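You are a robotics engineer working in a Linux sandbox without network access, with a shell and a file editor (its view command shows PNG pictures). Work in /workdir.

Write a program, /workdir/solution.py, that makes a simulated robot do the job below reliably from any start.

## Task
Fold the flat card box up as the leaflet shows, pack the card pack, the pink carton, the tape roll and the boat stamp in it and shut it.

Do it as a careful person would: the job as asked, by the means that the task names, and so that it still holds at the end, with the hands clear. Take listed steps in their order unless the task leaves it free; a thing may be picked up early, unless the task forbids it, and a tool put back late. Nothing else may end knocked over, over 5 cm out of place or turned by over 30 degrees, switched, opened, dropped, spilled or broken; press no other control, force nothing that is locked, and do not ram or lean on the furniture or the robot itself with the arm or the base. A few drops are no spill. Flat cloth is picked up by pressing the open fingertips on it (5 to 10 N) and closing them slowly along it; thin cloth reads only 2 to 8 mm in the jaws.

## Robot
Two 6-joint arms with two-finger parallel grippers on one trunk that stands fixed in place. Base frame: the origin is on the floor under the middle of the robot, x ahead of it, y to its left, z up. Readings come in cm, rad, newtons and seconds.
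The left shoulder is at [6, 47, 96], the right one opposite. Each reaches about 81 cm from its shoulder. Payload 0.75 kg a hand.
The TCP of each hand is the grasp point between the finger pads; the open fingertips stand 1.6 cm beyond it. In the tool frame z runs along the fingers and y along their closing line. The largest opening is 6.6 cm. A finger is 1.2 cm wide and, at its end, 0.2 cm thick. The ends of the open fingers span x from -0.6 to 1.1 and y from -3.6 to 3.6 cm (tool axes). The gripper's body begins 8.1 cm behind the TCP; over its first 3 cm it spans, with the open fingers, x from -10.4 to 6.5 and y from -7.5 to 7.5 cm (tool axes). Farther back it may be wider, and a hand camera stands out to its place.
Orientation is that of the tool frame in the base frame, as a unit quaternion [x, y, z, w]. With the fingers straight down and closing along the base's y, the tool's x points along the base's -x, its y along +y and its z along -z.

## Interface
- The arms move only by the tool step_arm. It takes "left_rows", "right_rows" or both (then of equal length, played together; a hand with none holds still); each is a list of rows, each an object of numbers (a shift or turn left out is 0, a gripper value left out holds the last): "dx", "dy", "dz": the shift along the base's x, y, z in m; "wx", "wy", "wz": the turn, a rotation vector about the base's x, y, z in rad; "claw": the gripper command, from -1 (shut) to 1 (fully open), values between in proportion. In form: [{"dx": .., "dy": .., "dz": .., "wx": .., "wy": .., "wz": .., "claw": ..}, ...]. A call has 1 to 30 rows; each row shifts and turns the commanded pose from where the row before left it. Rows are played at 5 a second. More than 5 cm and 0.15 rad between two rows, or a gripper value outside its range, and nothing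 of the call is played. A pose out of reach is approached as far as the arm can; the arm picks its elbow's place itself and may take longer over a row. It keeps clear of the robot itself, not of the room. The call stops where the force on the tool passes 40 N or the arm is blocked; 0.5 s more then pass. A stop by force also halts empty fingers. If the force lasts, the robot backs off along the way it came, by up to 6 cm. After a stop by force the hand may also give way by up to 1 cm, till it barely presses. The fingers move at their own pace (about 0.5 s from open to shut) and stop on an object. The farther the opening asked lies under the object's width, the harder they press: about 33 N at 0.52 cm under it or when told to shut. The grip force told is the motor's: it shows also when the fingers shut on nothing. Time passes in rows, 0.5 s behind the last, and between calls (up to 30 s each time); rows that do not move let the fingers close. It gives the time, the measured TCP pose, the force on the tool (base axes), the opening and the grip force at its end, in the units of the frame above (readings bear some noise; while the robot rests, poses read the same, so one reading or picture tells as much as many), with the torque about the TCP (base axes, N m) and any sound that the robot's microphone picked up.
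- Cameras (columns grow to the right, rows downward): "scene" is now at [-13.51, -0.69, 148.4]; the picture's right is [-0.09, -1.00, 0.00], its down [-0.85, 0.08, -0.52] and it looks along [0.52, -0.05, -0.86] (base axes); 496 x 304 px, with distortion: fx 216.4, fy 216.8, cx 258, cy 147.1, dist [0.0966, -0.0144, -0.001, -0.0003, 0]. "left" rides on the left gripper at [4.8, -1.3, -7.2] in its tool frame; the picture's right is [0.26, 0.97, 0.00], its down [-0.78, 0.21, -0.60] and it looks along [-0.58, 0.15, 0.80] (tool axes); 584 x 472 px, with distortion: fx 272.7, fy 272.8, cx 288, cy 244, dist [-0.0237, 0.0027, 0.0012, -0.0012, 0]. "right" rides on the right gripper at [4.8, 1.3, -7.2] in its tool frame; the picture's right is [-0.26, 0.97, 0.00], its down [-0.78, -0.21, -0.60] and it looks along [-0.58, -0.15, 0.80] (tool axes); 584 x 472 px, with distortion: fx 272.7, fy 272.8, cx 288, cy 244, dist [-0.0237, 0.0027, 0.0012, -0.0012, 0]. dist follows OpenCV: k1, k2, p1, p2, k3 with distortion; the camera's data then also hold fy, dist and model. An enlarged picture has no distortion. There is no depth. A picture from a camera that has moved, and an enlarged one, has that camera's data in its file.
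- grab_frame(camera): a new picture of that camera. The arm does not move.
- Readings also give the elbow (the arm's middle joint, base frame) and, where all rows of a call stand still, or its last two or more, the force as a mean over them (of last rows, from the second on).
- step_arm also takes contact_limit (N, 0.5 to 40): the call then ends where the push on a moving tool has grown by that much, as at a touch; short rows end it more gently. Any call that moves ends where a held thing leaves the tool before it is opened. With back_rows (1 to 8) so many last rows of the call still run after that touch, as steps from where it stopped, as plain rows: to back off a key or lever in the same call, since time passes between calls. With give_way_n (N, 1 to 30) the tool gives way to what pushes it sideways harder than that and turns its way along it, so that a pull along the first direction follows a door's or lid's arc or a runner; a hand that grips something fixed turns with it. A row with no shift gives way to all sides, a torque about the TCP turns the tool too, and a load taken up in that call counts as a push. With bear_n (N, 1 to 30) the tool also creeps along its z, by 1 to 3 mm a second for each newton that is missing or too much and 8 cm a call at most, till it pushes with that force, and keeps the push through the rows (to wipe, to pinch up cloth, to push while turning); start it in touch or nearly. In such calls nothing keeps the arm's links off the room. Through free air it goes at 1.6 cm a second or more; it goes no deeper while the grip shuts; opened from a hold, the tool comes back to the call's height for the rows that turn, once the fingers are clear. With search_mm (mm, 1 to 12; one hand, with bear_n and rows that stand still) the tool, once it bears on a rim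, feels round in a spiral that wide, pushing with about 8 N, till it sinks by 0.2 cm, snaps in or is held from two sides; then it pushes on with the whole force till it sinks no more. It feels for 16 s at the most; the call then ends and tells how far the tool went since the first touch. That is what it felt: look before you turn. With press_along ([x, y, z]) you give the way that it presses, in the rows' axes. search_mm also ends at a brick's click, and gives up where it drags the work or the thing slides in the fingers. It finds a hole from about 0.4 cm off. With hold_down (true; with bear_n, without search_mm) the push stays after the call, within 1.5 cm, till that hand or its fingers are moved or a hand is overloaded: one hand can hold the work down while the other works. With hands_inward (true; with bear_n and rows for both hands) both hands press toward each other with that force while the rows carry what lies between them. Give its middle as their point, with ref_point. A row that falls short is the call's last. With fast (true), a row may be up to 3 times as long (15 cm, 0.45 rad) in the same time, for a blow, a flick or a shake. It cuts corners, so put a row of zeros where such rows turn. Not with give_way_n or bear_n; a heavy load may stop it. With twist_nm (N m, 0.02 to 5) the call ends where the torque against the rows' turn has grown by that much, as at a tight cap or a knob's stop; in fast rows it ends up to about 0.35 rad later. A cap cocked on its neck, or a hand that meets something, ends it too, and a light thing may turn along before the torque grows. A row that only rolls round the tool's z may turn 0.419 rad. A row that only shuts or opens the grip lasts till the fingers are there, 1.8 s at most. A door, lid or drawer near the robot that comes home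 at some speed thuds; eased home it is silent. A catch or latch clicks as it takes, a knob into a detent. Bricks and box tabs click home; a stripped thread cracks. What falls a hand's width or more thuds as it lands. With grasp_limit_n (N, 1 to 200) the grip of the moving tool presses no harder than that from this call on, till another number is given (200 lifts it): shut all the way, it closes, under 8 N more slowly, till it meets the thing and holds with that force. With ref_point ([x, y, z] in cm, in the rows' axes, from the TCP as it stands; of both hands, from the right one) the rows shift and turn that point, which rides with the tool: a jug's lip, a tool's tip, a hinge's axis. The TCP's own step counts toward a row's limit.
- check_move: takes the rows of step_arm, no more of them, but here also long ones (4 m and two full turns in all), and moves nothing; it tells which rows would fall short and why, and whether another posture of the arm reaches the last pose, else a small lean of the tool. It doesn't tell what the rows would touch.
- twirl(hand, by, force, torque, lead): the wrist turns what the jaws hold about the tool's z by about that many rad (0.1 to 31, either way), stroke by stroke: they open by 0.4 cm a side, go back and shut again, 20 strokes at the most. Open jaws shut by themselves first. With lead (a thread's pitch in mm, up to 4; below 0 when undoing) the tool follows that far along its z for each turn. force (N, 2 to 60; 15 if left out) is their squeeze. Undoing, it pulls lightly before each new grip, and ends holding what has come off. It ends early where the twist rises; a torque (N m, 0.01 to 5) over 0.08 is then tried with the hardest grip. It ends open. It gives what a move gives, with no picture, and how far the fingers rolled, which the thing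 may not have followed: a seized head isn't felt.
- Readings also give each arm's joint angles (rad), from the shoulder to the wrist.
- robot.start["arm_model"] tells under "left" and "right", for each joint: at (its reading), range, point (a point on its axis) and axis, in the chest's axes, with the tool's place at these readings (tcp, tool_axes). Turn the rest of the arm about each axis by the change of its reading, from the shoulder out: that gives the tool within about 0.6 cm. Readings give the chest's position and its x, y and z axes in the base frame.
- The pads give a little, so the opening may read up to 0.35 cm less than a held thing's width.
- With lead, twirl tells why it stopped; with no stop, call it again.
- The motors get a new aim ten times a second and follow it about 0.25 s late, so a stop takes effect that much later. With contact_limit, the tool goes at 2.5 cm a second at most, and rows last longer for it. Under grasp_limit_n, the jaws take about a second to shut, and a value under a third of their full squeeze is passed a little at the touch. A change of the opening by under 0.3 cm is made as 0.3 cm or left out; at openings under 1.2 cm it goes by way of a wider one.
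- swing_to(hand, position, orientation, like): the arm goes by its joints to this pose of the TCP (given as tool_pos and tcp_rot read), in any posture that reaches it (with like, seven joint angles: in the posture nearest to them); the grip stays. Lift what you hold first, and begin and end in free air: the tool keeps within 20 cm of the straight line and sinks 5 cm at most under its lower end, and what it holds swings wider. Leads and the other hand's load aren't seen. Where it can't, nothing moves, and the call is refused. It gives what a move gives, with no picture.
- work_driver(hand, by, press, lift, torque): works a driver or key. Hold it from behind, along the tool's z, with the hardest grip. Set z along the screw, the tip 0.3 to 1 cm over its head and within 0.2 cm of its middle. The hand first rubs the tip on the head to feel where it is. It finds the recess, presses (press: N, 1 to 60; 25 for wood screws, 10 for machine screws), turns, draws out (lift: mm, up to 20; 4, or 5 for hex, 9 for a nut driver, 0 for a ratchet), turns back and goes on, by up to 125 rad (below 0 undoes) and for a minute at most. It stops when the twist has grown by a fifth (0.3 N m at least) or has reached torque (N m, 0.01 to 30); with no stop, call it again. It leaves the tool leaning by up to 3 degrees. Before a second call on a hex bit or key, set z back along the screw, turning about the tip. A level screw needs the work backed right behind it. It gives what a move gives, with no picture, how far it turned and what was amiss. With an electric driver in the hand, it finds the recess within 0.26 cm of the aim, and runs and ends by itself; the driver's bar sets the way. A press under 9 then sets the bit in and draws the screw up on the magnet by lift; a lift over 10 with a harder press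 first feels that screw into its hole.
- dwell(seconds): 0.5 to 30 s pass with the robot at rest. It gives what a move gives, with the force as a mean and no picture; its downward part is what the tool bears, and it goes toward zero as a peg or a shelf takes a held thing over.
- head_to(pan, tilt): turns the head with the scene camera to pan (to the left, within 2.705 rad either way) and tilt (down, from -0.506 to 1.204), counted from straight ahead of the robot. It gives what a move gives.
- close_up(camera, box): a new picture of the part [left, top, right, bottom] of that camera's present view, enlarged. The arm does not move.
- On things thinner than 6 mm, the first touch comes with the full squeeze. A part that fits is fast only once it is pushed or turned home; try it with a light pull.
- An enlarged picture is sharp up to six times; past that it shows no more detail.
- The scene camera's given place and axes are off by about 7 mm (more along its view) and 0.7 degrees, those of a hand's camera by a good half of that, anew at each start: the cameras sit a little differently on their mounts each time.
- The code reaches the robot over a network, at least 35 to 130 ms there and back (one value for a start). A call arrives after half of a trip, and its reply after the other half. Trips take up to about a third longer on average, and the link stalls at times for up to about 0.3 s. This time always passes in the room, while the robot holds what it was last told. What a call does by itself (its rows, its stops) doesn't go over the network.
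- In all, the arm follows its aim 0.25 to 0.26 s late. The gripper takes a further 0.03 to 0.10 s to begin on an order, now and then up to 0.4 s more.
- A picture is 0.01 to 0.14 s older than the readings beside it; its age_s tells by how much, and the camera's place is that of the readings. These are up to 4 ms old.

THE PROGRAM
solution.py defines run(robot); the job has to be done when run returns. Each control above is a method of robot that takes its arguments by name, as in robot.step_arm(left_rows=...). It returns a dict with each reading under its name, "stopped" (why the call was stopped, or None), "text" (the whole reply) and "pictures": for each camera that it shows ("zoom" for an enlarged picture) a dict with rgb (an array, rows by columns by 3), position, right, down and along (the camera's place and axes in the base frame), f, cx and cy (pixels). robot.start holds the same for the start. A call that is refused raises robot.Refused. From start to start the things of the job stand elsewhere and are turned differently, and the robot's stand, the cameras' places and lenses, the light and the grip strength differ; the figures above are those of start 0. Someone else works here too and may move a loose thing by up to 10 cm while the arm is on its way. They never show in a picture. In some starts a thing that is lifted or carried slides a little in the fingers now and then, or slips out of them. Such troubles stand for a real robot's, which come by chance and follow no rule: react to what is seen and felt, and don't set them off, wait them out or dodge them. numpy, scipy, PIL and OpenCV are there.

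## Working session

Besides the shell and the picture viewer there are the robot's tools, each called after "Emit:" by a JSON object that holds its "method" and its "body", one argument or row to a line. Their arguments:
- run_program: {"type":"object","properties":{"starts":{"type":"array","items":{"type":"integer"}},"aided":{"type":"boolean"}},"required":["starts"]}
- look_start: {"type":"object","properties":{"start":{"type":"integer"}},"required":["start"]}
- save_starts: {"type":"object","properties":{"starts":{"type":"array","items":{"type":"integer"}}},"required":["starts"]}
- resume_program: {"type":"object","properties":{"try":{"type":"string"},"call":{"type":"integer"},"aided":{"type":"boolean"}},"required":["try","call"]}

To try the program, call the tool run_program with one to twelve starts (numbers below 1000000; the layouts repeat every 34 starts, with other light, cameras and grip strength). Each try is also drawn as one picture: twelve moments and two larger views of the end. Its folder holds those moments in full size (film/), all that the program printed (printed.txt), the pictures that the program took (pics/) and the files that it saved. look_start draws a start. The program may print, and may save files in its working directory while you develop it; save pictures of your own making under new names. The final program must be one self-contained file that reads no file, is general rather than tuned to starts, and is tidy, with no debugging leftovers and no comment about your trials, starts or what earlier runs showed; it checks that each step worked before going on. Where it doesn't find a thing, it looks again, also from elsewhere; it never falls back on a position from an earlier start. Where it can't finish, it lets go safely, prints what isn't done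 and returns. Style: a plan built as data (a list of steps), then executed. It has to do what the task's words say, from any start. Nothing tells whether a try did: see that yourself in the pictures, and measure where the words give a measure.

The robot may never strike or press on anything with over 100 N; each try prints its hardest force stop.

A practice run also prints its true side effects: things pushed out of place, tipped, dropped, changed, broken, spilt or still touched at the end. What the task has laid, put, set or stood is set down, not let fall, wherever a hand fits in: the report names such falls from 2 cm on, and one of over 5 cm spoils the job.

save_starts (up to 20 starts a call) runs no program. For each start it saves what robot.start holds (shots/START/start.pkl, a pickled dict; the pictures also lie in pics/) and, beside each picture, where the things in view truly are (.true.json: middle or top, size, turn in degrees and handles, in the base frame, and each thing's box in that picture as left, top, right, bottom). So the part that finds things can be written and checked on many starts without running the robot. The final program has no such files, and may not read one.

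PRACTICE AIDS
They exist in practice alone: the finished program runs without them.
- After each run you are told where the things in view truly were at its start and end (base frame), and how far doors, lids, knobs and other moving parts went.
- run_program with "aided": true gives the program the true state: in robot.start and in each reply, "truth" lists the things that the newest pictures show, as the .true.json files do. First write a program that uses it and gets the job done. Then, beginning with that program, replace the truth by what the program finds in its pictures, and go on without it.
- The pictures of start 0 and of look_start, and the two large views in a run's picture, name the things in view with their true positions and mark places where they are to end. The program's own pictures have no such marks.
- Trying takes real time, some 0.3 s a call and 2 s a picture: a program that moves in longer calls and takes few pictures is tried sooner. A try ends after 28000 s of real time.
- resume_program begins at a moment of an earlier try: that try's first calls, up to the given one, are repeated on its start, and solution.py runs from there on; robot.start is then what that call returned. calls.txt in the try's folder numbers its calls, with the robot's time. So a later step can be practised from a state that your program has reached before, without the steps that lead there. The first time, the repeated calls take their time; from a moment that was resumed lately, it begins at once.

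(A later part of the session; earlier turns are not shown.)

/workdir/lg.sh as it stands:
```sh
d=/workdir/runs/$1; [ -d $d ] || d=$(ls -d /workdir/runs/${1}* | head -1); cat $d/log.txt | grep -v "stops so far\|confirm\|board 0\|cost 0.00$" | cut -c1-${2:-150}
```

```bash
cd /workdir; for s in 4 7 8 12 13 15; do echo == $s; ./lg.sh 074_start$s 120 | sed -n '/STEP roll/,/STEP bend the left/p' | grep -v "bring\|carry"; done; cat tmp/r1.py tmp/m.py tmp/p2.py
```

```text
== 4
STEP roll the front wall and lock its tabs 483
  look 498 0.75 [35.9  2.9] 2 err [-0.4  0.4] 1 rs:85 ls:82
  look 502 0.74 [35.9  2.9] 2 err [-0.4  0.4] 1 rs:85 ls:82
  look 519 0.73 [35.7 -0.2] -20 err [-0.3  0.4] 0 rs:85 ls:81
   cost 0.63 [0.04 0.34 0.5 ] ((0, 40, 0, 20, 1), (-4, 0, 30, 90, 180))
  look 577 0.74 [35. -2.] -19 err [-0.3  0.4] -0 fw:7 wt:34(41) iw:6(0) rs:85 ls:81
STEP roll the front wall and lock its tabs 577
  look 590 0.75 [37.4 -0.3] -32 err [-0.3  0.4] 0 rs:85 ls:80
   cost 0.56 [0.04 0.26 0.5 ] ((0, 40, 0, 20, 1), (-4, 0, 30, 90, 180))
   STOP 620 stopped in row 1 (right hand): the force on the tool passed its limit at 40 N (the reading
  TROUBLE the right hand was stopped
  look 637 0.76 [37.  -0.1] -31 err [-0.3  0.4] 0 fw:41 wt:60(49) iw:-3(6) rs:84 ls:81
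STEP roll the front wall and lock its tabs 637
   cost 0.99 [0.46 0.28 0.5 ] ((0, 40, 0, 20, 1), (-4, 0, 30, 90, 180))
   SOUND 691 heard: click, click
  TROUBLE the left hand finds no free way
  look 712 0.70 [36.4 -0.5] -33 err [-0.3  0.3] 0 
STEP raise the back wall 712
  look 728 0.70 [35.3  1.6] -19 err [-0.4  0.4] 0 
   cost 0.37 [0.31 0.06 0.  ] ((30, 1), (-3, 0, -1))
  look 761 0.68 [35.1  1.9] -19 err [-0.4  0.3] 0 bw:34 lid:2
STEP bend the left lid wing 761
== 7
STEP roll the front wall and lock its tabs 446
  look 460 0.70 [35.8  5.2] 1 err [0.  0.3] 1 rs:84 ls:81
  look 464 0.69 [35.8  5.2] 1 err [0.  0.3] 1 rs:84 ls:81
  look 480 0.69 [36.3  2.5] -10 err [0.  0.3] 0 rs:84 ls:81
  look 497 0.68 [36.4  0.2] -21 err [0.1 0.3] -0 rs:83 ls:81
   cost 0.59 [0.07 0.27 0.5 ] ((0, 40, 0, 20, 1), (-4, 0, 30, 90, 180))
   STOP 527 stopped in row 2 (right hand): the force on the tool passed its limit at 40 N (the reading
  TROUBLE the right hand was stopped
  look 544 0.70 [35.6  0.3] -20 err [0.1 0.3] -0 fw:46 wt:58(50) iw:-5(4) rs:84 ls:81
STEP roll the front wall and lock its tabs 544
   cost 1.16 [0.3  0.3  0.75] ((0, 40, 0, 10, 1), (-4, 0, 30, 90, 180))
   STOP 572 stopped in row 1 (right hand): the held thing left the tool; the commanded pose is now the
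   SOUND 589 heard: click, click
  TROUBLE the left hand finds no free way
  look 610 0.66 [35.6 -0.1] -22 err [0.1 0.4] -0 
STEP raise the back wall 610
   cost 0.36 [0.3  0.06 0.  ] ((30, 1), (-3, 0, -1))
  look 642 0.70 [35.4  0.4] -21 err [0.1 0.3] 1 bw:34 lid:4(0)
STEP bend the left lid wing 642
== 8
STEP roll the front wall and lock its tabs 417
  look 431 0.75 [34.5  7.5] 3 err [-0.4  0.1] -0 rs:83 ls:79
  look 435 0.75 [34.5  7.5] 3 err [-0.4  0.1] -0 rs:83 ls:79
  look 451 0.73 [34.8  5.2] -4 err [-0.4  0.1] 0 rs:84 ls:79
  look 465 0.71 [35.8 -0.6] -21 err [-0.3  0.1] -0 rs:84 ls:79
   cost 0.59 [0.06 0.29 0.5 ] ((0, 40, 0, 20, 1), (-4, 0, 30, 90, 180))
   STOP 494 stopped in row 2 (right hand): the force on the tool passed its limit at 40 N (the reading
  TROUBLE the right hand was stopped
  look 511 0.73 [35.1 -0.3] -20 err [-0.3  0.2] 0 fw:45 wt:59(50) iw:-6(3) rs:83 ls:83
STEP roll the front wall and lock its tabs 511
  look 526 0.71 [37.8  0.2] -32 err [-0.3  0.1] -0 wt:59(50) iw:-6(3) rs:84 ls:82
   cost 1.08 [0.44 0.24 0.64] ((0, 40, 0, 20, -1), (-4, 0, 30, 90, 225))
  TROUBLE there is no room for the hands
  look 572 0.68 [37.9  0.4] -32 err [-0.4  0.1] -0 fw:87 wt:112(75) iw:76(104) rs:92 ls:90
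STEP roll the front wall and lock its tabs 572
   cost 0.49 [0.03 0.23 0.48] ((0, 40, 0, 20, 1), (-4, 0, 30, 90, 225))
   SOUND 605 heard: click, click
  TROUBLE the left hand finds no free way
  look 627 0.67 [38.  -0.1] -33 err [-0.3  0.1] -0 
STEP raise the back wall 627
  look 642 0.66 [35.4  1.5] -18 err [-0.3  0.1] -0 
   cost 0.37 [0.31 0.06 0.  ] ((30, 1), (-3, 0, -1))
  look 674 0.69 [35.4  1.8] -19 err [-0.4  0. ] 0 bw:34 lid:3
STEP bend the left lid wing 674
== 12
STEP roll the front wall and lock its tabs 438
  look 455 0.73 [35.9  5.5] -1 err [0.2 0.2] -0 rs:84 ls:81
  look 459 0.73 [35.9  5.5] -1 err [0.2 0.2] -0 rs:84 ls:81
  look 475 0.72 [35.7  3.9] -10 err [0.3 0.3] -1 rs:84 ls:80
  look 491 0.72 [35.   1.7] -20 err [0.3 0.2] 0 rs:84 ls:80
   cost 0.63 [0.08 0.29 0.5 ] ((0, 40, 0, 20, 1), (-4, 0, 30, 90, 180))
   STOP 517 stopped in row 1 (right hand): the force on the tool passed its limit at 40 N (the reading
  TROUBLE the right hand was stopped
  look 534 0.69 [34.8  2.7] -18 err [0.3 0.3] 0 fw:51 wt:20(34) iw:15(1) rs:81 ls:80
STEP roll the front wall and lock its tabs 534
   cost 1.24 [0.38 0.31 0.74] ((0, 40, 0, 10, 1), (-4, 0, 30, 90, 180))
   SOUND 587 heard: click, click
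  TROUBLE the left hand finds no free way
  look 608 0.67 [34.7  2.5] -19 err [0.2 0.2] 0 
STEP raise the back wall 608
   cost 0.37 [0.31 0.06 0.  ] ((30, 1), (-3, 0, -1))
  look 643 0.66 [34.9  2.7] -19 err [0.2 0.1] -0 wt:84(75) bw:34 lid:3
STEP bend the left lid wing 643
== 13
STEP roll the front wall and lock its tabs 427
  look 442 0.73 [35.1  3.1] -0 err [-0.6  0.3] -0 rs:86 ls:80
  look 446 0.73 [35.1  3.1] -0 err [-0.6  0.3] -0 rs:86 ls:80
  look 461 0.72 [35.7 -0.4] -21 err [-0.5  0.2] 0 rs:86 ls:80
   cost 0.57 [0.05 0.27 0.5 ] ((0, 40, 0, 20, 1), (-4, 0, 30, 90, 180))
   SOUND 510 heard: click, click
  TROUBLE the left hand finds no free way
  look 531 0.67 [36.2 -1.3] -21 err [-0.4  0.3] 0 
STEP raise the back wall 531
  look 547 0.68 [35.1  1.2] -18 err [-0.5  0.3] -0 
   cost 0.36 [0.3  0.06 0.  ] ((30, 1), (-3, 0, -1))
  look 580 0.69 [35.   1.3] -18 err [-0.5  0.2] -0 bw:35 lid:2
STEP bend the left lid wing 580
== 15
STEP roll the front wall and lock its tabs 436
  look 453 0.68 [36.   2.9] 2 err [-0.2 -0.3] 0 rs:84 ls:78
  look 457 0.68 [36.   2.9] 2 err [-0.2 -0.3] 0 rs:84 ls:78
  look 472 0.66 [35.6 -1.2] -21 err [-0.1 -0.3] -1 rs:84 ls:79
   cost 0.58 [0.06 0.27 0.5 ] ((0, 40, 0, 20, 1), (-4, 0, 30, 90, 180))
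   STOP 501 stopped in row 2 (right hand): the force on the tool passed its limit at 41 N (the reading
  TROUBLE the right hand was stopped
  look 518 0.68 [35.1 -1.1] -20 err [-0.1 -0.4] 0 fw:48 wt:54(49) iw:-3 rs:85 ls:81
STEP roll the front wall and lock its tabs 518
   cost 1.21 [0.36 0.29 0.75] ((0, 40, 0, 10, 1), (-4, 0, 30, 90, 180))
   STOP 551 stopped in row 1 (right hand): the held thing left the tool; the commanded pose is now the
   KEY 564 left hand out of reach, approached as fa row 10 (row 10: the arm would meet the robot's body; short by 0.0 cm
   SOUND 565 heard: click, click
  TROUBLE the left hand finds no free way
  look 586 0.63 [34.  -1.8] -21 err [-0.2 -0.4] -1 
STEP raise the back wall 586
  look 603 0.63 [34.7  1.1] -18 err [-0.2 -0.4] -0 
   cost 0.36 [0.3  0.06 0.  ] ((30, 1), (-3, 0, -1))
  look 637 0.71 [34.8  1.2] -18 err [-0.1 -0.4] -0 bw:34 lid:3
STEP bend the left lid wing 637
exec(open('/workdir/tmp/v.py').read())
import glob
# first roll attempt: (v,z) of tips' middle and true angles
for r in sys.argv[1:]:
    r=os.path.basename(sorted(glob.glob('/workdir/runs/%s*'%r))[0]); D=data(r); n0=[d['n'] for d in D if d['tag']=='state' and d['step']==8][0]; out=[]; on=0; last=None
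    for d in D:
        if d['tag']=='move' and d['n']>n0 and 'right' in d['hands']:
            T=d['truth']; X=Box(*d['box']); h=d['hands']['right']; p=(h['pose'][0]+TIP*h['pose'][1][:,2]-X.middle)@X.axes; a=tuple(round(T[k]['now']) for k in ('front wall','wall top','inner wall'))
            if p[1]<-15 and p[2]<0.5: on=1
            if on and a!=last: out.append('%.1f,%.1f:%d/%d/%d'%(p[1],p[2],*a)); last=a
            if on and p[2]<0.9 and p[1]>-7: break
    print(r,' '.join(out))
exec(open('/workdir/tmp/v.py').read())
r=sys.argv[1]; a,b=int(sys.argv[2]),int(sys.argv[3]); names=sys.argv[4].split(',') if len(sys.argv)>4 else []
import glob
r=os.path.basename(sorted(glob.glob('/workdir/runs/%s*'%r))[0])
for d in data(r):
    if d['tag']=='move' and a<=d['n']<=b:
        T=d['truth']; B=T.get('flat card box'); B0=globals().get('B0') or B
        X=Box(*d['box']); G=lambda p:(p-X.middle)@X.axes; V=lambda p:p@X.axes
        s=' '.join('%s %s off %s w%.2f F%s'%(k[0],np.round(G(h['pose'][0]+TIP*h['pose'][1][:,2]),1),np.round(V(h['pose'][0]-h['aim'][0]),1),h['w'],np.round(V(h['force'])).astype(int)) for k,h in d['hands'].items())
        print(d['n'],s,'|',np.round(V(np.array(B['centre'])-B0['centre']),1),round(wrapped(B['yaw']-B0['yaw'])),round(B['tilt']),'|',' '.join('%.0f'%T[n]['now'] if n in T else '-' for n in names),(d['stop'] or '')[:30])
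# offline bot from a saved state: st(run,step)
import os; os.environ['MODS']='core box sight calib room pack spot plan fold moves looks steps main'
exec(open('/workdir/tmp/l1.py').read())
def log(*a): print(*a)
class Rb: pass
def offline(i=1):
    s,T=start(i); rb=Rb(); rb.start=dict(s); b=Bot(rb,s['arm_model']); return b
def put(h,pose):
    p,R=h.motors.pose(h.arm.joints(*pose[:2])); L=h.bot.last; L[h.side+'_tool_pos']=p; L[h.side+'_tcp_rot']=Rotation.from_matrix(R).as_quat(); h.restart()
def parked(b):
    for h in b.hands:
        away=unit((PARK[h.side]-WORK)*(1,1,0)); put(h,(PARK[h.side],leaning(cross(away,UP),away*36)))
def st(run,step):
    r=os.path.basename(sorted(glob.glob('/workdir/runs/%s*'%run))[0]); S=[d for d in data(r) if d['tag']=='state' and d['step']==step][0]['state']; b=offline()
    for h,e,u in zip(b.hands,S['errors'],S['build']): h.build=u; h.motors=Arm(*u); h.correct(e)
    b.box=Box(*S['box']); b.things=S['things']; b.board,b.board_home=[x and Good('board',*x) for x in S['boards']]
    for k,v in S['plain'].items(): setattr(b,k,v)
    parked(b); return b
def station(b,s):
    along=cross(b.inward,UP); m=b.inward*(b.edge+s.inset)+along*s.along+UP*(TABLE+CARD/2)
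    return fitted_in(b,b.box.moved(m,np.degrees(np.arctan2(along[1],along[0]))+s.yaw))
```

```bash
cd /workdir; python3 tmp/r1.py 074_start1/ 074_start2 074_start4 074_start7 074_start8 074_start11 074_start12 074_start13 074_start14 074_start15 2>&1 | cut -c1-520; python3 tmp/m.py 074_start7 510 527 "front wall,wall top,inner wall" | cut -c1-170
```

```text
Traceback (most recent call last):
  File "/workdir/tmp/r1.py", line 5, in <module>
    r=os.path.basename(sorted(glob.glob('/workdir/runs/%s*'%r))[0]); D=data(r); n0=[d['n'] for d in D if d['tag']=='state' and d['step']==8][0]; out=[]; on=0; last=None
                                                                       ~~~~^^^
  File "<string>", line 7, in data
FileNotFoundError: [Errno 2] No such file or directory: '/workdir/runs/calls.txt/data.pkl'
510 r [ -0.6 -15.7  -1.6] off [-0.1 -0.4 -0.1] w0.00 F[ -3 -11   8] | [0. 0. 0.] 0 0 | -0 -0 -0 
511 r [ -0.3 -14.9   1.6] off [ 0.2 -0.1  0.2] w0.00 F[ 4  0 -8] | [0.  0.2 0. ] 1 0 | 14 8 6 
512 r [ -0.3 -14.2   3.4] off [ 0.2 -0.3 -0.1] w0.00 F[ 0 -7 -3] | [0.  0.2 0. ] 1 0 | 16 20 14 
513 r [ -0.3 -11.6   5.3] off [0.2 0.  0.2] w0.00 F[ 1 -5 -4] | [0.  0.2 0. ] 1 0 | 25 43 14 
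514 r [-0.5 -9.7  5.5] off [-0.5 -0.1 -0.5] w0.00 F[ -4 -12   4] | [0.1 0.3 0. ] 1 0 | 32 63 12 
515 r [-0.5 -9.6  5.6] off [-0.5 -0.  -0.4] w0.00 F[-2 -8  2] | [0.1 0.3 0. ] 1 0 | 34 63 11 
516 r [-0.5 -9.6  5.7] off [-0.5  0.  -0.3] w0.00 F[ 0 -4  0] | [0.1 0.3 0. ] 1 0 | 35 63 10 
517 r [-0.  -7.8  6.9] off [-0.  -0.   0.5] w0.15 F[ -5 -10   2] | [0.1 0.3 0. ] 1 0 | 55 56 8 
518 r [ 0.  -7.6  6.7] off [0.  0.2 0.3] w0.19 F[-5 -9  4] | [0.1 0.3 0. ] 1 0 | 54 61 8 
519 r [ 0.  -7.   6.2] off [0.  0.  0.1] w2.20 F[ -4 -12   4] | [0.1 0.3 0. ] 1 0 | 64 68 9 
520 r [-0.  -6.4  5.8] off [0.  0.1 0. ] w4.03 F[ -5 -11   5] | [0.1 0.3 0. ] 1 0 | 77 72 9 
521 r [-0.  -6.3  5.4] off [-0.   0.2  0.3] w5.55 F[ -4 -10   6] | [0.1 0.3 0. ] 1 0 | 85 72 11 
522 r [-0.  -5.9  4.3] off [-0.   0.1  0. ] w5.27 F[-4 -8  6] | [0.1 0.3 0. ] 1 0 | 87 86 12 
523 r [-0.  -5.4  4.1] off [-0.  -0.1  0.1] w3.91 F[ -4 -12   9] | [0.1 0.3 0. ] 1 0 | 85 93 12 
524 r [ 0.  -5.2  3.9] off [0.  0.  0.7] w3.84 F[ -3 -13  18] | [0.1 0.3 0. ] 1 0 | 85 92 13 
525 r [ 0.1 -5.1  3.9] off [0.1 0.1 0.7] w3.88 F[ -6 -24  25] | [0.1 0.3 0. ] 1 0 | 86 90 15 
526 r [ 0.1 -5.1  3.9] off [0.1 0.1 0.6] w3.88 F[ -5 -21  26] | [0.1 0.3 0. ] 1 0 | 86 90 16 
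527 r [ 0.1 -5.   3.9] off [0.1 0.1 1.6] w3.91 F[-1 -3  5] | [0.1 0.4 0. ] 1 0 | 86 89 17 stopped in row 2 (right hand):
```

```bash
cd /workdir; python3 tmp/r1.py 072_start1/ 072_start2 072_start5 072_start7 072_start9 072_start11 2>&1 | cut -c1-520; grep -n -A32 "^ROLL = " runs/072_start1/solution.py | cut -c1-170
```

```text
Traceback (most recent call last):
  File "/workdir/tmp/r1.py", line 5, in <module>
    r=os.path.basename(sorted(glob.glob('/workdir/runs/%s*'%r))[0]); D=data(r); n0=[d['n'] for d in D if d['tag']=='state' and d['step']==8][0]; out=[]; on=0; last=None
                                                                       ~~~~^^^
  File "<string>", line 7, in data
FileNotFoundError: [Errno 2] No such file or directory: '/workdir/runs/calls.txt/data.pkl'
1233:ROLL = np.array([(12, 8, 6), (16, 26, 9), (20, 46, 12), (32, 56, 13), (50, 58, 13), (66, 60, 13), (79, 64, 13), (84, 74, 13),
1234-                 (87, 84, 14), (88, 85, 19), (88, 86, 30), (88, 88, 42), (88, 88, 54)])
1235-
1236-
1237-def roll_stroke(box):
1238-    """One finger lifts the front wall and rolls its inner part over; then the jaws pinch the two together, low down."""
1239-    U, V, W = box.axes.T
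1240-    now, foot = np.array([box.angles[name] for name in FRONT]), box.point("floor", 0, -HALF_V)
1241-
1242-    def make(u, first, last, skew, flip):
1243-        def pose(angles):
1244-            total, bent = sum(angles), box.folded(dict(zip(FRONT, angles)))
1245-            lean = np.interp(total, [26, 70, 120, 190], [first, 15, last, 0])
1246-            R = about(U, lean) @ about(V, skew) @ frame(-W, V * flip)
1247-            inset = np.interp(total, [192, 204, 218, 230], [1.3, 1.1, 0.7, 0.3])
1248-            point = bent.point("inner wall", u, -15.85, -CARD / 2)
1249-            if total < 110 - lean:      # the card's edge lies on the finger's slanting back
1250-                point += 1.3 * R[:, 2] - 0.45 * flip * R[:, 1]
1251-            else:
1252-                point += inset * bent.place("inner wall")[0][:, 1]
1253-            return at(point, R, np.interp(total, [120, 170, 186, 192, 204, 218, 230], [0, 5.6, 5.2, 4.0, 3.9, 3.75, 3.45]), flip)
1254-
1255-        def swung(angle, wider=0.0):
1256-            """The jaws span a wall that is rolled already, and turn with it."""
1257-            (p, R, width), F = pose((88, *now[1:])), about(U, 88 - angle)
1258-            return foot + F @ (p - foot - V * wider / 2), F @ R, min(OPEN, width + wider)
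1259-
1260-        if now[1] + now[2] > 90:
1261-            poses = [backed(swung(now[0], 2), 4), swung(now[0], 2)] + [swung(angle) for angle in np.linspace(now[0], 88, 4)]
1262-            poses += [pose(angles) for angles in ROLL[-3:] if sum(angles[1:]) > min(140, now[1] + now[2])]
1263-        else:
1264-            poses = [pose(now)] + [pose(np.maximum(angles, now * (1, 1, 0))) for angles in ROLL if sum(angles) > sum(now) + 8]
1265-            poses.insert(0, shifted(poses[0], -V * 2.5))
```

```bash
cd /workdir; cat tmp/v.py tmp/ed.py; sed -i "s#r=os.path.basename(sorted(glob.glob('/workdir/runs/%s\*'%r))\[0\])#r=os.path.basename(sorted(glob.glob('/workdir/runs/%s*'%r))[0]) #" tmp/r1.py;  python3 tmp/r1.py 074_start1 074_start2 074_start4 074_start7 074_start8 074_start11 074_start12 074_start13 074_start14 074_start15 2>&1 | cut -c1-520;  python3 tmp/r1.py 072_start1 072_start2 072_start5 072_start7 072_start9 072_start11 2>&1 | cut -c1-520
```

```text
import sys,pickle,os,time,json
os.chdir('/workdir/tmp')
exec(''.join(open('/workdir/dev/%s.py'%n).read() for n in os.environ.get('MODS','core box plan fold sight calib room pack spot').split()))
np.set_printoptions(precision=2, suppress=True, linewidth=200)
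def log(*a): pass
Z=np.zeros(3)
def data(r): return pickle.load(open('/workdir/runs/%s/data.pkl'%r,'rb'))
def start(i):
    s=pickle.load(open(f'/workdir/shots/{i}/start.pkl','rb')); T={}
    for c in ('scene','left','right'):
        for t in json.load(open(f'/workdir/shots/{i}/pics/000_{c}.true.json'))['things']: T[t['name'].replace('flat card box ','')]=t
    return s,T
def flat(T):
    X=Box(Z,np.eye(3)); A=[];B=[]
    for n in CREASES:
        if n in T: A.append(X.hinge(n)[0][:2]); B.append(T[n]['pivot'][:2])
    A,B=np.array(A),np.array(B); a,c=A-A.mean(0),B-B.mean(0); yaw=np.arctan2((a[:,0]*c[:,1]-a[:,1]*c[:,0]).sum(),(a*c).sum()); R=about(UP,np.degrees(yaw))
    return Box(np.r_[B.mean(0)-R[:2,:2]@A.mean(0),74.14],R)
def draw(v,X,k=1):
    im=np.ascontiguousarray(v.rgb[...,::-1].astype(np.uint8)); im[v.clear==0,0]=90; im=cv2.resize(im,None,fx=k,fy=k,interpolation=cv2.INTER_CUBIC); E=Edges(v,X)
    for p,f in zip(E.pixels,E.free): cv2.circle(im,tuple(int(x) for x in (p+.5)*k),1,(0,0,255) if f else (255,0,0),-1)
    return im
def mont(T,n,k=1,out='a'):
    T=[cv2.resize(t,T[0].shape[1::-1]) for t in T]
    while len(T)%n: T.append(T[0]*0)
    cv2.imwrite('/workdir/tmp/%s.png'%out,cv2.resize(np.vstack([np.hstack(T[i:i+n]) for i in range(0,len(T),n)]),None,fx=k,fy=k,interpolation=cv2.INTER_AREA))
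def sub(f,old,new):
    s=open('/workdir/dev/'+f).read(); assert s.count(old)==1,(f,s.count(old),old); open('/workdir/dev/'+f,'w').write(s.replace(old,new))
def fn(f,name,new):
    """replace a top-level def/class"""
    import re
    s=open('/workdir/dev/'+f).read(); m=re.search(r'^(def|class) %s\b.*?(?=^\S|\Z)'%name,s,re.S|re.M); assert m,(f,name)
    body=m.group(0); tail=body[len(body.rstrip('\n')):]
    open('/workdir/dev/'+f,'w').write(s[:m.start()]+(new.strip('\n')+tail if new else '')+s[m.end():])
074_start1 -18.1,0.4:0/0/0 -15.0,1.5:10/10/9 -13.0,4.4:19/34/14 -12.7,4.6:19/37/14 -12.6,4.7:16/44/14 -10.4,5.9:32/53/13 -10.4,5.8:32/53/12 -10.4,5.8:32/53/11 -9.1,5.5:49/53/10 -8.9,5.8:54/47/8 -8.8,6.0:55/45/8 -6.5,8.1:72/40/7 -6.4,7.9:70/44/7 -6.5,7.4:68/48/9 -5.8,7.0:80/49/9 -5.8,6.9:80/50/9 -5.3,6.4:91/50/10 -5.3,6.2:91/53/11 -5.3,6.1:91/54/11 -5.3,5.5:92/56/19 -5.3,5.5:92/57/19 -5.3,5.4:92/58/19 -4.9,4.8:92/52/37 -4.9,4.7:92/53/37 -4.5,4.5:92/57/37 -4.3,4.5:92/58/36 -4.3,4.5:92/33/17 -4.3,4.5:78/32/17 -4.5,5.3
074_start2 -17.8,0.3:1/1/0 -15.6,-1.6:0/0/0 -15.0,1.6:14/8/6 -13.8,4.0:21/20/13 -13.7,4.1:22/21/13 -13.6,4.2:21/23/13 -11.4,5.5:30/39/14 -11.4,5.6:31/39/13 -9.9,5.2:45/44/7 -9.7,5.4:49/40/6 -9.7,5.5:50/38/5 -7.8,7.1:69/35/4 -7.8,6.6:70/35/4 -6.9,6.3:86/37/4 -6.5,5.9:93/48/10 -6.5,5.4:94/62/11 -6.2,5.1:93/62/17 -6.2,5.1:93/64/19 -6.0,5.0:93/64/20 -5.2,4.8:92/70/20 -5.2,4.7:92/71/20 -4.9,4.6:92/71/21 -4.8,4.5:92/71/22 -4.8,4.5:92/71/23 -4.6,4.3:92/69/28 -4.6,4.2:92/69/29 -4.6,4.2:92/69/30 -4.6,4.1:91/72/30 -4.6,4.1:7
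074_start4 -17.8,-1.6:0/0/0 -14.8,1.5:11/10/9 -14.9,1.6:10/11/10 -14.1,3.4:13/26/15 -11.4,5.3:16/61/11 -11.1,5.5:18/62/11 -10.5,4.8:19/72/10 -9.9,5.2:20/79/10 -9.8,5.3:20/81/10 -7.6,6.9:10/53/0 -7.5,6.9:10/41/0
074_start7 -17.9,0.4:0/1/0 -15.7,-1.6:0/0/0 -14.9,1.6:14/8/6 -14.2,3.4:16/20/14 -11.6,5.3:25/43/14 -9.7,5.5:32/63/12 -9.6,5.6:34/63/11 -9.6,5.7:35/63/10 -7.8,6.9:55/56/8 -7.6,6.7:54/61/8 -7.0,6.2:64/68/9 -6.4,5.8:77/72/9 -6.3,5.4:85/72/11 -5.9,4.3:87/86/12 -5.4,4.1:85/93/12 -5.2,3.9:85/92/13 -5.1,3.9:86/90/15 -5.1,3.9:86/90/16 -5.0,3.9:86/89/17 -5.0,3.8:67/50/4 -5.3,4.4:59/50/4 -5.1,7.4:50/50/4 -5.2,11.2:48/50/4 -9.3,6.4:50/50/4 -8.0,6.3:60/58/5 -7.0,6.1:73/63/6 -6.5,5.9:81/67/7 -6.4,5.3:87/72/10 -5.8,4.3:91/82/11 
074_start8 -17.9,0.4:0/1/0 -14.9,1.5:13/7/6 -14.0,3.5:16/21/14 -11.5,5.2:23/45/14 -9.7,5.7:31/62/12 -9.5,5.9:35/62/10 -9.4,5.9:36/62/10 -7.8,6.5:52/62/9 -6.7,6.4:68/64/9 -6.3,5.9:77/71/9 -6.2,5.3:84/74/11 -6.1,4.3:83/92/12 -5.4,4.1:84/92/12 -5.1,4.0:85/92/13 -5.0,4.0:85/90/14 -4.9,3.9:86/89/16 -4.9,4.0:86/88/17 -4.8,4.0:68/50/3 -5.1,4.4:62/50/3 -5.0,7.3:51/50/3 -4.9,11.3:48/50/3 -26.8,22.5:47/50/3 -9.4,6.2:48/50/4 -7.9,6.2:63/58/4 -7.2,6.0:72/67/6 -6.6,5.9:83/67/8 -6.5,5.3:89/74/10 -6.0,4.6:91/81/14 -5.1,4.1:91/86/
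074_start11 -17.9,-1.4:1/1/0 -15.5,-1.7:0/1/0 -15.0,1.3:13/7/6 -13.2,4.1:21/24/14 -13.0,4.6:28/22/11 -13.1,4.4:25/23/12 -11.3,5.2:28/40/14 -11.0,5.4:29/43/13 -10.9,5.4:30/44/12 -9.2,5.1:56/32/4 -9.1,5.1:57/30/4 -9.1,5.7:58/28/3 -7.0,7.6:75/29/4 -7.0,7.2:76/29/4 -7.0,6.8:77/29/4 -6.0,6.5:91/32/5 -6.0,6.4:91/33/5 -6.1,6.1:91/35/6 -5.8,5.7:94/50/10 -5.7,5.6:95/51/10 -5.5,5.4:96/58/11 -5.5,5.3:96/59/12 -5.2,5.0:96/56/20 -5.2,4.9:95/57/22 -4.4,4.8:95/58/22 -4.3,4.8:95/58/23 -4.3,4.8:95/58/24 -3.9,4.7:95/58/26 -3.8,4.7:9
074_start12 -17.8,0.4:0/0/0 -14.9,1.5:13/8/6 -14.0,3.5:16/22/14 -11.6,5.1:24/44/14 -9.6,5.8:48/40/8 -7.7,6.3:72/33/5 -6.9,6.2:88/32/5 -6.5,5.9:94/45/8 -6.5,5.4:95/59/10 -6.0,5.2:96/60/14 -6.0,5.2:95/62/13 -6.0,5.3:95/64/10 -6.2,6.0:94/55/6 -5.9,8.7:54/34/1 -28.7,22.5:53/34/1 -8.4,6.4:66/36/1 -7.8,6.3:73/36/2 -7.1,6.2:85/43/2 -6.7,5.9:92/46/9 -6.7,5.4:92/42/38 -5.8,4.8:92/42/51 -5.8,4.6:92/43/54 -5.7,4.3:92/41/60 -5.5,3.1:86/65/60 -5.4,3.6:85/64/54 -5.0,3.5:88/62/52 -5.0,2.5:91/67/62 -5.2,1.2:87/74/68 -5.6,0.6:88/74
074_start13 -17.8,0.4:0/0/0 -14.9,1.4:13/7/6 -14.2,3.4:16/19/14 -11.5,5.2:23/46/14 -9.7,5.6:35/58/11 -9.7,5.7:36/58/10 -9.5,5.8:37/58/9 -7.8,6.7:55/54/8 -6.7,6.5:72/56/8 -6.7,6.4:72/57/8 -6.8,5.6:78/70/10 -6.4,5.2:89/70/10 -6.0,4.4:91/80/11 -5.1,4.1:87/85/15 -4.8,3.8:91/84/16 -4.7,3.7:91/83/20 -4.8,3.7:91/82/22 -5.7,1.0:88/96/56 -5.7,1.0:88/96/55 -5.6,1.2:88/96/53 -5.5,1.2:88/96/52 -5.5,1.4:88/96/50 -5.7,0.3:88/96/61
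074_start14 -17.8,0.3:1/1/0 -15.5,-1.8:0/0/0 -14.9,1.5:14/7/6 -14.0,3.6:19/17/14 -11.6,5.3:26/41/14 -9.6,5.8:37/54/12 -7.7,6.4:64/45/7 -6.6,6.4:83/42/6 -6.7,6.4:82/42/6 -6.6,5.8:92/44/10 -6.6,5.3:95/60/10 -6.1,5.2:95/60/14 -5.9,5.0:95/61/15 -5.8,5.1:94/63/12 -5.8,5.2:95/65/10 -6.0,5.9:94/56/6 -6.0,8.5:54/35/1 -28.6,21.9:53/35/1 -5.8,3.4:55/35/1 -4.8,3.8:69/35/1 -4.2,4.0:82/35/1 -4.2,4.1:83/35/1 -3.9,4.6:88/35/1 -4.6,4.7:90/30/0 -4.9,4.5:85/36/1 -5.2,4.3:79/41/4 -5.3,4.3:79/42/4 -5.1,3.7:82/54/8 -5.1,3.6:82/55/8 -5.
074_start15 -17.7,-1.6:1/0/0 -15.5,-1.5:0/0/0 -15.1,1.2:11/6/6 -13.9,3.8:15/24/14 -11.5,5.4:24/45/14 -9.6,5.7:31/64/12 -7.8,6.2:49/67/10 -6.7,6.3:69/64/8 -6.7,6.3:69/63/8 -6.8,5.7:71/78/9 -6.4,5.3:84/76/10 -5.9,4.3:87/88/11 -5.4,4.2:84/91/11 -4.9,4.1:85/91/11 -4.9,4.1:85/90/12 -4.8,4.1:86/89/13 -4.8,4.1:86/89/14 -4.8,4.2:91/86/7 -5.0,4.8:89/82/7 -5.1,7.5:51/50/0 -5.1,11.3:50/50/0 -28.0,21.1:50/49/0 -7.9,6.3:61/57/1 -7.2,6.1:72/64/2 -6.6,6.0:82/67/4 -6.7,5.8:80/71/5 -6.7,5.3:83/79/7 -6.7,5.1:84/80/8 -6.0,4.2:89/89/9
072_start1 -18.1,0.5:1/0/0 -15.7,-1.7:0/0/0 -14.6,2.1:15/10/9 -14.9,2.0:12/10/9 -13.4,3.4:7/40/17 -13.6,3.6:10/37/14 -11.9,4.8:16/53/16 -9.8,5.7:29/64/15 -6.9,6.5:53/68/14 -7.3,6.3:52/68/13 -7.6,6.1:51/68/12 -6.8,6.7:71/58/9 -5.8,6.2:86/59/11 -5.6,6.1:87/59/12 -5.6,6.0:87/60/12 -5.9,5.2:88/69/15 -6.0,4.8:86/77/15 -5.9,4.7:86/78/15 -5.1,4.3:91/79/14 -5.1,4.3:91/80/14 -4.8,4.2:89/82/16 -4.6,4.0:91/80/18 -4.6,3.9:91/78/24 -4.6,3.7:91/75/30 -4.6,3.6:91/74/33 -4.6,3.4:91/66/46 -4.6,3.1:91/61/56 -5.3,0.3:87/84/59
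072_start2 -18.0,-1.4:0/1/0 -15.7,-1.5:0/0/0 -14.8,1.6:13/8/7 -14.3,3.6:20/13/12 -14.0,3.8:19/17/14 -12.1,4.7:14/54/15 -9.9,5.7:18/78/11 -9.7,5.8:17/80/11 -8.0,6.7:4/41/1
072_start5 -17.8,-1.6:0/1/0 -15.6,-1.6:0/0/0 -15.1,1.6:14/7/6 -14.0,3.8:21/14/12 -13.9,3.8:22/14/12 -13.7,4.0:23/14/13 -12.5,4.3:10/49/17 -12.0,4.6:15/50/16 -11.9,4.7:15/51/16 -10.1,5.7:28/59/15 -7.3,6.5:49/66/14 -7.2,6.5:50/66/14 -7.4,6.5:50/66/12 -6.7,6.4:66/66/12 -6.2,6.0:79/68/12 -5.8,5.2:88/70/16 -5.7,5.1:89/70/16 -5.8,5.0:88/72/16 -5.3,4.4:91/78/15 -5.2,4.4:91/77/17 -4.6,4.1:91/79/20 -4.5,4.1:91/79/21 -4.5,4.0:91/78/22 -4.6,3.5:91/68/44 -4.9,2.5:91/82/48 -4.8,2.4:91/82/47 -4.7,2.3:90/84/46 -4.7,2.2:90/85/46 -
072_start7 -17.6,-1.2:0/0/0 -15.1,1.6:13/7/6 -13.6,4.0:18/26/14 -13.8,4.0:19/25/12 -13.7,4.2:20/25/12 -12.3,4.1:7/61/14 -12.4,4.3:8/62/11 -12.3,4.4:9/62/10 -9.9,6.3:26/68/10 -9.6,6.0:22/77/10 -9.7,5.9:21/78/9 -7.7,6.5:7/39/0
072_start9 -17.9,-1.4:0/1/0 -15.0,1.5:12/7/6 -14.0,3.7:17/19/14 -12.1,4.8:16/50/14 -10.2,5.8:28/60/13 -7.8,6.5:47/65/11 -6.8,6.5:66/66/10 -6.3,6.1:78/67/9 -6.0,5.5:89/66/11 -6.2,5.2:86/74/11 -6.0,4.4:85/87/12 -5.1,4.2:87/86/13 -4.8,3.9:91/84/16 -4.8,3.7:91/79/27 -4.9,3.4:91/76/36 -5.6,1.1:88/97/55 -5.8,1.3:88/97/56 -5.5,1.4:88/97/53 -5.4,1.3:88/96/52 -5.3,0.5:88/97/56
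072_start11 -17.9,-1.3:0/0/0 -15.1,1.5:13/6/5 -14.1,3.6:18/18/14 -12.2,4.9:19/47/14 -10.1,5.9:31/57/13 -7.7,6.6:50/61/10 -6.8,6.5:69/63/10 -6.1,6.2:84/61/9 -6.2,5.3:89/67/12 -5.8,4.6:91/66/25 -5.1,4.0:91/62/44 -5.0,3.3:91/56/62 -4.9,2.4:90/59/71 -5.4,1.0:88/58/90 -5.5,0.9:88/58/91 -5.6,1.0:88/57/92 -5.3,0.4:88/55/92
```

```bash
cd /workdir; N="front wall,wall top,inner wall,right front ear,left front ear,right side,left side"; python3 tmp/m.py 074_start7 517 530 "$N" | cut -c1-170; echo;  python3 tmp/m.py 074_start7 560 590 "$N" | cut -c1-170; echo; python3 tmp/m.py 074_start13 474 510 "$N" | cut -c1-170
```

```text
517 r [-0.  -7.8  6.9] off [-0.  -0.   0.5] w0.15 F[ -5 -10   2] | [0. 0. 0.] 0 0 | 55 56 8 91 91 82 80 
518 r [ 0.  -7.6  6.7] off [0.  0.2 0.3] w0.19 F[-5 -9  4] | [0. 0. 0.] 0 0 | 54 61 8 91 91 82 80 
519 r [ 0.  -7.   6.2] off [0.  0.  0.1] w2.20 F[ -4 -12   4] | [0. 0. 0.] 0 0 | 64 68 9 91 91 82 80 
520 r [-0.  -6.4  5.8] off [0.  0.1 0. ] w4.03 F[ -5 -11   5] | [0. 0. 0.] 0 0 | 77 72 9 91 92 82 80 
521 r [-0.  -6.3  5.4] off [-0.   0.2  0.3] w5.55 F[ -4 -10   6] | [0. 0. 0.] 0 0 | 85 72 11 98 103 83 82 
522 r [-0.  -5.9  4.3] off [-0.   0.1  0. ] w5.27 F[-4 -8  6] | [0. 0. 0.] 0 0 | 87 86 12 100 106 89 90 
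523 r [-0.  -5.4  4.1] off [-0.  -0.1  0.1] w3.91 F[ -4 -12   9] | [0. 0. 0.] 0 0 | 85 93 12 97 105 91 92 
524 r [ 0.  -5.2  3.9] off [0.  0.  0.7] w3.84 F[ -3 -13  18] | [0. 0. 0.] 0 0 | 85 92 13 98 106 91 92 
525 r [ 0.1 -5.1  3.9] off [0.1 0.1 0.7] w3.88 F[ -6 -24  25] | [0. 0. 0.] 0 0 | 86 90 15 98 106 91 92 
526 r [ 0.1 -5.1  3.9] off [0.1 0.1 0.6] w3.88 F[ -5 -21  26] | [0. 0. 0.] 0 0 | 86 90 16 98 105 91 92 
527 r [ 0.1 -5.   3.9] off [0.1 0.1 1.6] w3.91 F[-1 -3  5] | [-0.   0.1  0. ] 0 0 | 86 89 17 97 104 90 92 stopped in row 2 (right hand):
528 r [ 0.1 -5.   3.8] off [ 0.1  0.  -0. ] w6.60 F[2 6 0] | [-0.   0.1  0. ] 0 0 | 67 50 4 91 91 82 80 
529 r [ 0.1 -5.   3.8] off [ 0.1 -0.  -0. ] w6.60 F[2 6 0] | [0. 0. 0.] 0 0 | 67 50 4 91 91 82 80 
530 r [ 0.3 -5.3  4.4] off [-0.  -0.3 -0.5] w6.60 F[-1  0 -5] | [0.1 0.1 0. ] 0 0 | 59 50 4 91 91 82 80 

560 r [ 0.1 -6.4  5.3] off [0.1 0.1 0.2] w5.55 F[-3 -9  5] | [0. 0. 0.] 0 0 | 87 72 10 98 102 84 83 
561 r [ 0.1 -5.8  4.3] off [0.1 0.1 0. ] w5.21 F[-2 -8  5] | [ 0.  -0.1  0. ] 0 0 | 91 82 11 102 107 88 89 
562 r [ 0.1 -5.3  4.1] off [ 0.1 -0.1  0.2] w4.00 F[ -3 -11   6] | [0. 0. 0.] 0 0 | 89 87 12 102 107 90 90 
563 r [ 0.1 -5.   3.8] off [0.1 0.2 0.6] w3.91 F[ -2 -14  15] | [0. 0. 0.] 0 0 | 91 83 17 104 110 90 91 
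564 r [ 0.1 -4.9  3.7] off [0.1 0.3 0.4] w3.94 F[ -3 -14  17] | [0. 0. 0.] 0 0 | 91 82 21 104 109 90 92 
565 r [ 0.1 -4.9  3.6] off [0.1 0.3 0.4] w3.94 F[ 0 -6 20] | [0. 0. 0.] 0 0 | 91 82 23 104 109 90 92 
566 r [ 0.2 -5.   3.1] off [0.2 0.2 0.8] w3.75 F[ 0 -8 26] | [-0.   0.1  0. ] 0 0 | 91 72 44 103 106 91 92 
567 r [-0.2 -5.5  0.6] off [-0.2 -0.3 -1.7] w3.69 F[1 3 4] | [-0.   0.1  0. ] 0 0 | 88 95 48 90 90 90 90 
568 r [-0.2 -5.5  0.5] off [-0.2 -0.3 -1.7] w3.78 F[ 3  8 -6] | [0. 0. 0.] 0 0 | 88 95 48 89 89 90 90 
569 r [-0.4 -5.7  0.6] off [-0.3 -0.4 -0.9] w3.56 F[ 5 18 -8] | [-0.1 -0.3  0. ] -1 0 | 88 95 49 89 89 90 90 
570 r [-0.5 -5.7  0.8] off [-0.5 -0.4 -0.6] w3.60 F[ 5 19 -5] | [-0.2 -0.4  0. ] -2 0 | 88 92 47 89 89 90 89 
571 r [-0.5 -5.7  0.8] off [-0.5 -0.4 -0.6] w3.60 F[ 2 13 -6] | [-0.1 -0.5  0. ] -2 0 | 88 92 47 89 89 90 89 
572 r [-0.2 -5.9  0.7] off [-0.2 -0.3  0.2] w3.13 F[1 2 0] | [-0.1 -0.3  0. ] -1 0 | 88 94 56 90 90 90 90 stopped in row 1 (right hand):
573 r [-0.2 -5.7  0.6] off [-0.2 -0.2  0.1] w3.16 F[-1 -4  7] | [-0.1 -0.3  0. ] -1 0 | 88 94 53 89 89 90 90 
574 r [-0.2 -6.   0.6] off [-0.2 -0.1  0.1] w2.33 F[ 3 12 -4] | [-0.1 -0.3  0. ] -1 0 | 88 93 66 90 90 90 90 
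575 r [-0.2 -6.3  0.6] off [-0.2  0.1  0.1] w1.86 F[ 2  6 -1] | [-0.1 -0.3  0. ] -1 0 | 88 81 85 90 90 88 88 
576 r [ 0.1 -5.7  0.2] off [ 0.1 -0.2 -0.3] w2.94 F[ -5 -14   7] | [-0.1 -0.3  0. ] -1 0 | 88 81 70 89 89 88 88 
577 r [ 0.1 -6.1  0.2] off [ 0.1 -0.1 -0.3] w2.14 F[ 3 13 -4] | [-0.2 -0.2  0. ] -1 0 | 88 81 82 89 89 88 88 
578 r [ 0.1 -6.7  0.3] off [ 0.1 -0.3 -0.2] w0.84 F[ 1  4 -7] | [-0.1 -0.1  0. ] 0 0 | 90 71 109 90 90 88 88 
579 r [ 0.1 -6.7  0.2] off [-0.  -0.1 -0. ] w0.84 F[ 3 10  9] | [-0.1 -0.1  0. ] 0 0 | 90 71 109 90 90 88 88 
580 l [-4.6  0.1  5.5] off [-0.6  0.1 -0.7] w0.00 F[-1  0 -6] | [-0.1 -0.1  0.2] 0 2 | 90 73 107 90 90 88 88 
581 l [-6.7 -4.5  6.3] off [ 0.   2.1 -1.5] w1.21 F[-3  4  2] | [-0.1 -0.1  0.3] -1 2 | 90 74 106 90 90 88 88 
582 l [-6.4 -6.   7.3] off [ 0.1  0.5 -0.5] w1.21 F[-5  7  1] | [-0.  -0.2  0.3] -1 2 | 90 74 106 90 90 88 88 
583 l [-6.8 -6.7  7.2] off [-0.2 -0.2 -0.2] w1.21 F[ 7 -9 -4] | [-0.  -0.2  0.3] -1 2 | 90 74 106 90 90 88 88 
584 l [-6.6 -6.5  5.6] off [-0.1  0.   0.2] w1.21 F[-1  2  2] | [-0.  -0.2  0.3] -1 2 | 90 74 106 90 90 88 88 
585 l [-6.3 -6.5  5.5] off [0.2 0.  0.1] w1.21 F[-6  7  2] | [-0.  -0.2  0.3] -1 2 | 90 74 106 90 90 88 88 
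586 l [-6.5 -6.4  5.1] off [ 0.   0.1 -0.3] w1.21 F[ 5 -5 -2] | [-0.  -0.2  0.3] -1 2 | 90 74 106 90 90 88 88 
587 l [-6.5 -6.5  5.5] off [ 0.  -0.   0.1] w1.21 F[ 3 -4 -4] | [-0.  -0.2  0.3] -1 2 | 90 74 106 90 90 88 88 
588 l [-6.7 -6.5  4.9] off [-0.3  0.2 -0.6] w1.12 F[ 5 -6 14] | [-0.1 -0.3  0.3] -1 2 | 90 75 105 90 90 88 88 
589 r [ 0.1 -7.   0.2] off [-0.  -0.2  0. ] w1.24 F[-3 -7  2] | [ 0.1 -0.5  0.1] -2 0 | 89 82 96 90 90 89 89 
590 l [-6.6 -6.  10.5] off [ 0.1  0.3 -0.3] w1.21 F[ 1 -1 -6] | [ 0.1 -0.5  0. ] -2 0 | 89 82 96 90 90 89 89 

474 r [ -0.5 -15.6  -1.7] off [ 0.  -0.2 -0.2] w0.00 F[-3 -5  4] | [0. 0. 0.] 0 0 | -0 -0 0 91 91 83 79 
475 r [ -0.2 -14.9   1.4] off [ 0.3 -0.1 -0. ] w0.00 F[ 4  1 -9] | [0.1 0.3 0. ] 1 0 | 13 7 6 91 91 83 79 
476 r [ -0.3 -14.2   3.4] off [ 0.3 -0.3 -0. ] w0.00 F[ 1 -6 -6] | [0.1 0.3 0. ] 1 0 | 16 19 14 91 91 83 79 
477 r [ -0.3 -11.5   5.2] off [0.2 0.1 0.2] w0.00 F[ 0 -5 -4] | [0.1 0.3 0. ] 1 0 | 23 46 14 91 91 83 79 
478 r [-0.6 -9.7  5.6] off [-0.6 -0.1 -0.4] w0.00 F[ -4 -10   3] | [0.1 0.3 0. ] 1 0 | 35 58 11 91 91 83 79 
479 r [-0.6 -9.7  5.7] off [-0.6 -0.1 -0.3] w0.00 F[-4 -8  1] | [0.1 0.3 0. ] 1 0 | 36 58 10 91 91 83 79 
480 r [-0.2 -9.5  5.8] off [-0.2  0.1 -0.2] w0.00 F[-3 -6  2] | [0.1 0.3 0. ] 1 0 | 37 58 9 91 91 83 79 
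481 r [ 0.1 -7.8  6.7] off [ 0.1 -0.   0.3] w0.17 F[ -4 -10   3] | [0.1 0.3 0. ] 1 0 | 55 54 8 91 91 83 79 
482 r [ 0.1 -6.7  6.5] off [0.1 0.3 0.4] w2.24 F[ -3 -10   4] | [0.1 0.3 0. ] 1 0 | 72 56 8 91 91 83 79 
483 r [ 0.1 -6.7  6.4] off [0.1 0.3 0.3] w2.24 F[ 0 -3  6] | [0.1 0.3 0. ] 1 0 | 72 57 8 91 91 83 79 
484 r [ 0.1 -6.7  6.4] off [0.1 0.3 0.3] w2.24 F[2 0 6] | [0.1 0.3 0. ] 1 0 | 72 57 8 91 91 83 79 
485 r [ 0.1 -6.8  5.6] off [ 0.1 -0.2 -0.2] w4.06 F[ -2 -10   6] | [0.1 0.3 0. ] 1 0 | 78 70 10 91 93 83 79 
486 r [ 0.1 -6.4  5.2] off [0.1 0.1 0.1] w5.58 F[-3 -8  6] | [0.1 0.3 0. ] 1 0 | 89 70 10 97 108 84 82 
487 r [ 0.  -6.   4.4] off [ 0.  -0.   0.2] w5.25 F[-1 -7  7] | [0.1 0.3 0. ] 1 0 | 91 80 11 99 112 88 88 
488 r [ 0.1 -5.1  4.1] off [0.1 0.1 0.2] w3.98 F[-2 -7  9] | [0.1 0.3 0. ] 1 0 | 87 85 15 95 105 88 90 
489 r [ 0.  -4.8  3.8] off [0.  0.4 0.6] w3.91 F[ 0 -3 14] | [0.1 0.3 0. ] 2 0 | 91 84 16 99 110 89 91 
490 r [ 0.1 -4.7  3.7] off [0.1 0.4 0.5] w3.89 F[ 3  3 18] | [0.1 0.3 0. ] 2 0 | 91 83 20 99 110 89 92 
491 r [ 0.  -4.8  3.7] off [0.  0.3 0.4] w3.98 F[-1 -5 18] | [0.1 0.4 0. ] 2 0 | 91 82 22 99 109 89 92 
492 r [-0.3 -5.7  1. ] off [-0.3 -0.5 -1.3] w3.71 F[2 5 5] | [0.1 0.4 0. ] 2 0 | 88 96 56 90 90 90 90 
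493 r [-0.3 -5.7  1. ] off [-0.3 -0.5 -1.3] w3.72 F[0 0 0] | [0.1 0.4 0. ] 2 0 | 88 96 55 90 90 90 90 
494 r [-0.3 -5.6  1.2] off [-0.3 -0.4 -1.1] w3.72 F[ 3  7 -5] | [0.1 0.3 0. ] 2 0 | 88 96 53 90 90 90 90 
495 r [-0.3 -5.5  1.2] off [-0.3 -0.3 -0.2] w3.47 F[ 5 15 -1] | [0.1 0.3 0. ] 2 0 | 88 96 52 90 90 90 90 
496 r [-0.3 -5.5  1.4] off [-0.3 -0.2 -0. ] w3.47 F[ 1  5 -1] | [0.1 0.3 0. ] 2 0 | 88 96 50 90 90 90 90 
497 r [-0.4 -5.7  0.3] off [-0.4 -0.2 -0.2] w3.08 F[-3 -5  5] | [0.1 0.3 0. ] 2 0 | 88 96 61 90 90 90 90 
498 r [-0.3 -5.5  0.2] off [-0.3 -0.  -0.4] w2.98 F[4 9 6] | [0.1 0.3 0. ] 2 0 | 88 96 60 90 90 90 90 
499 r [-0.4 -5.6  0.2] off [-0.3 -0.1 -0.4] w3.01 F[4 9 4] | [0.1 0.3 0. ] 2 0 | 88 96 60 90 90 90 90 
500 r [-0.4 -5.7  0.3] off [-0.4  0.3 -0.2] w2.06 F[ 3 15 -8] | [0.  0.2 0. ] 1 0 | 88 85 78 90 90 90 90 
501 r [-0.5 -6.4  0.4] off [-0.5 -0.  -0.1] w0.83 F[ 3 17 -8] | [-0.   0.1  0. ] 1 0 | 90 70 110 90 90 89 88 
502 r [-0.5 -6.4  0.4] off [-0.  -0.1  0. ] w0.83 F[ 4 18 -1] | [-0.   0.1  0. ] 1 0 | 90 70 110 90 90 89 88 
503 l [-4.3  0.3  5.1] off [-0.3  0.4 -1. ] w0.00 F[ 0  0 -6] | [ 0.3 -0.3  0.1] 0 0 | 90 71 109 90 90 89 88 
504 l [-3.8 -6.9 19.4] off [ 2.7 -0.  11.5] w1.21 F[-7  6 -1] | [ 0.5 -0.4  0.2] 0 1 | 90 72 108 90 90 89 88 
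505 l [-6.3 -6.2  7.7] off [ 0.2  0.3 -0.1] w1.21 F[1 0 1] | [ 0.5 -0.4  0.2] 0 1 | 90 72 108 90 90 89 88 
506 l [-6.5 -6.6  7.2] off [ 0.  -0.  -0.2] w1.21 F[ 7 -9 -4] | [ 0.5 -0.5  0.2] 0 1 | 90 72 108 90 90 89 88 
507 l [-6.5 -6.6  5.7] off [-0.  -0.   0.3] w1.21 F[ 1 -2  3] | [ 0.5 -0.5  0.2] 0 1 | 90 72 108 90 90 89 88 
508 l [-6.6 -6.6  5.3] off [-0.1 -0.  -0.1] w1.21 F[-5  7  2] | [ 0.5 -0.5  0.2] 0 1 | 90 72 108 90 90 89 88 
509 l [-6.7 -6.6  4.7] off [-0.1  0.  -0.6] w1.12 F[ 2 -2 15] | [ 0.5 -0.5  0.3] 0 2 | 90 76 105 90 90 89 88 
510 r [ 0.1 -7.2  0.2] off [ 0.2 -0.2 -0.1] w1.29 F[ 3 12  1] | [ 0.6 -0.6  0.1] -1 0 | 89 84 96 90 90 89 89 
```

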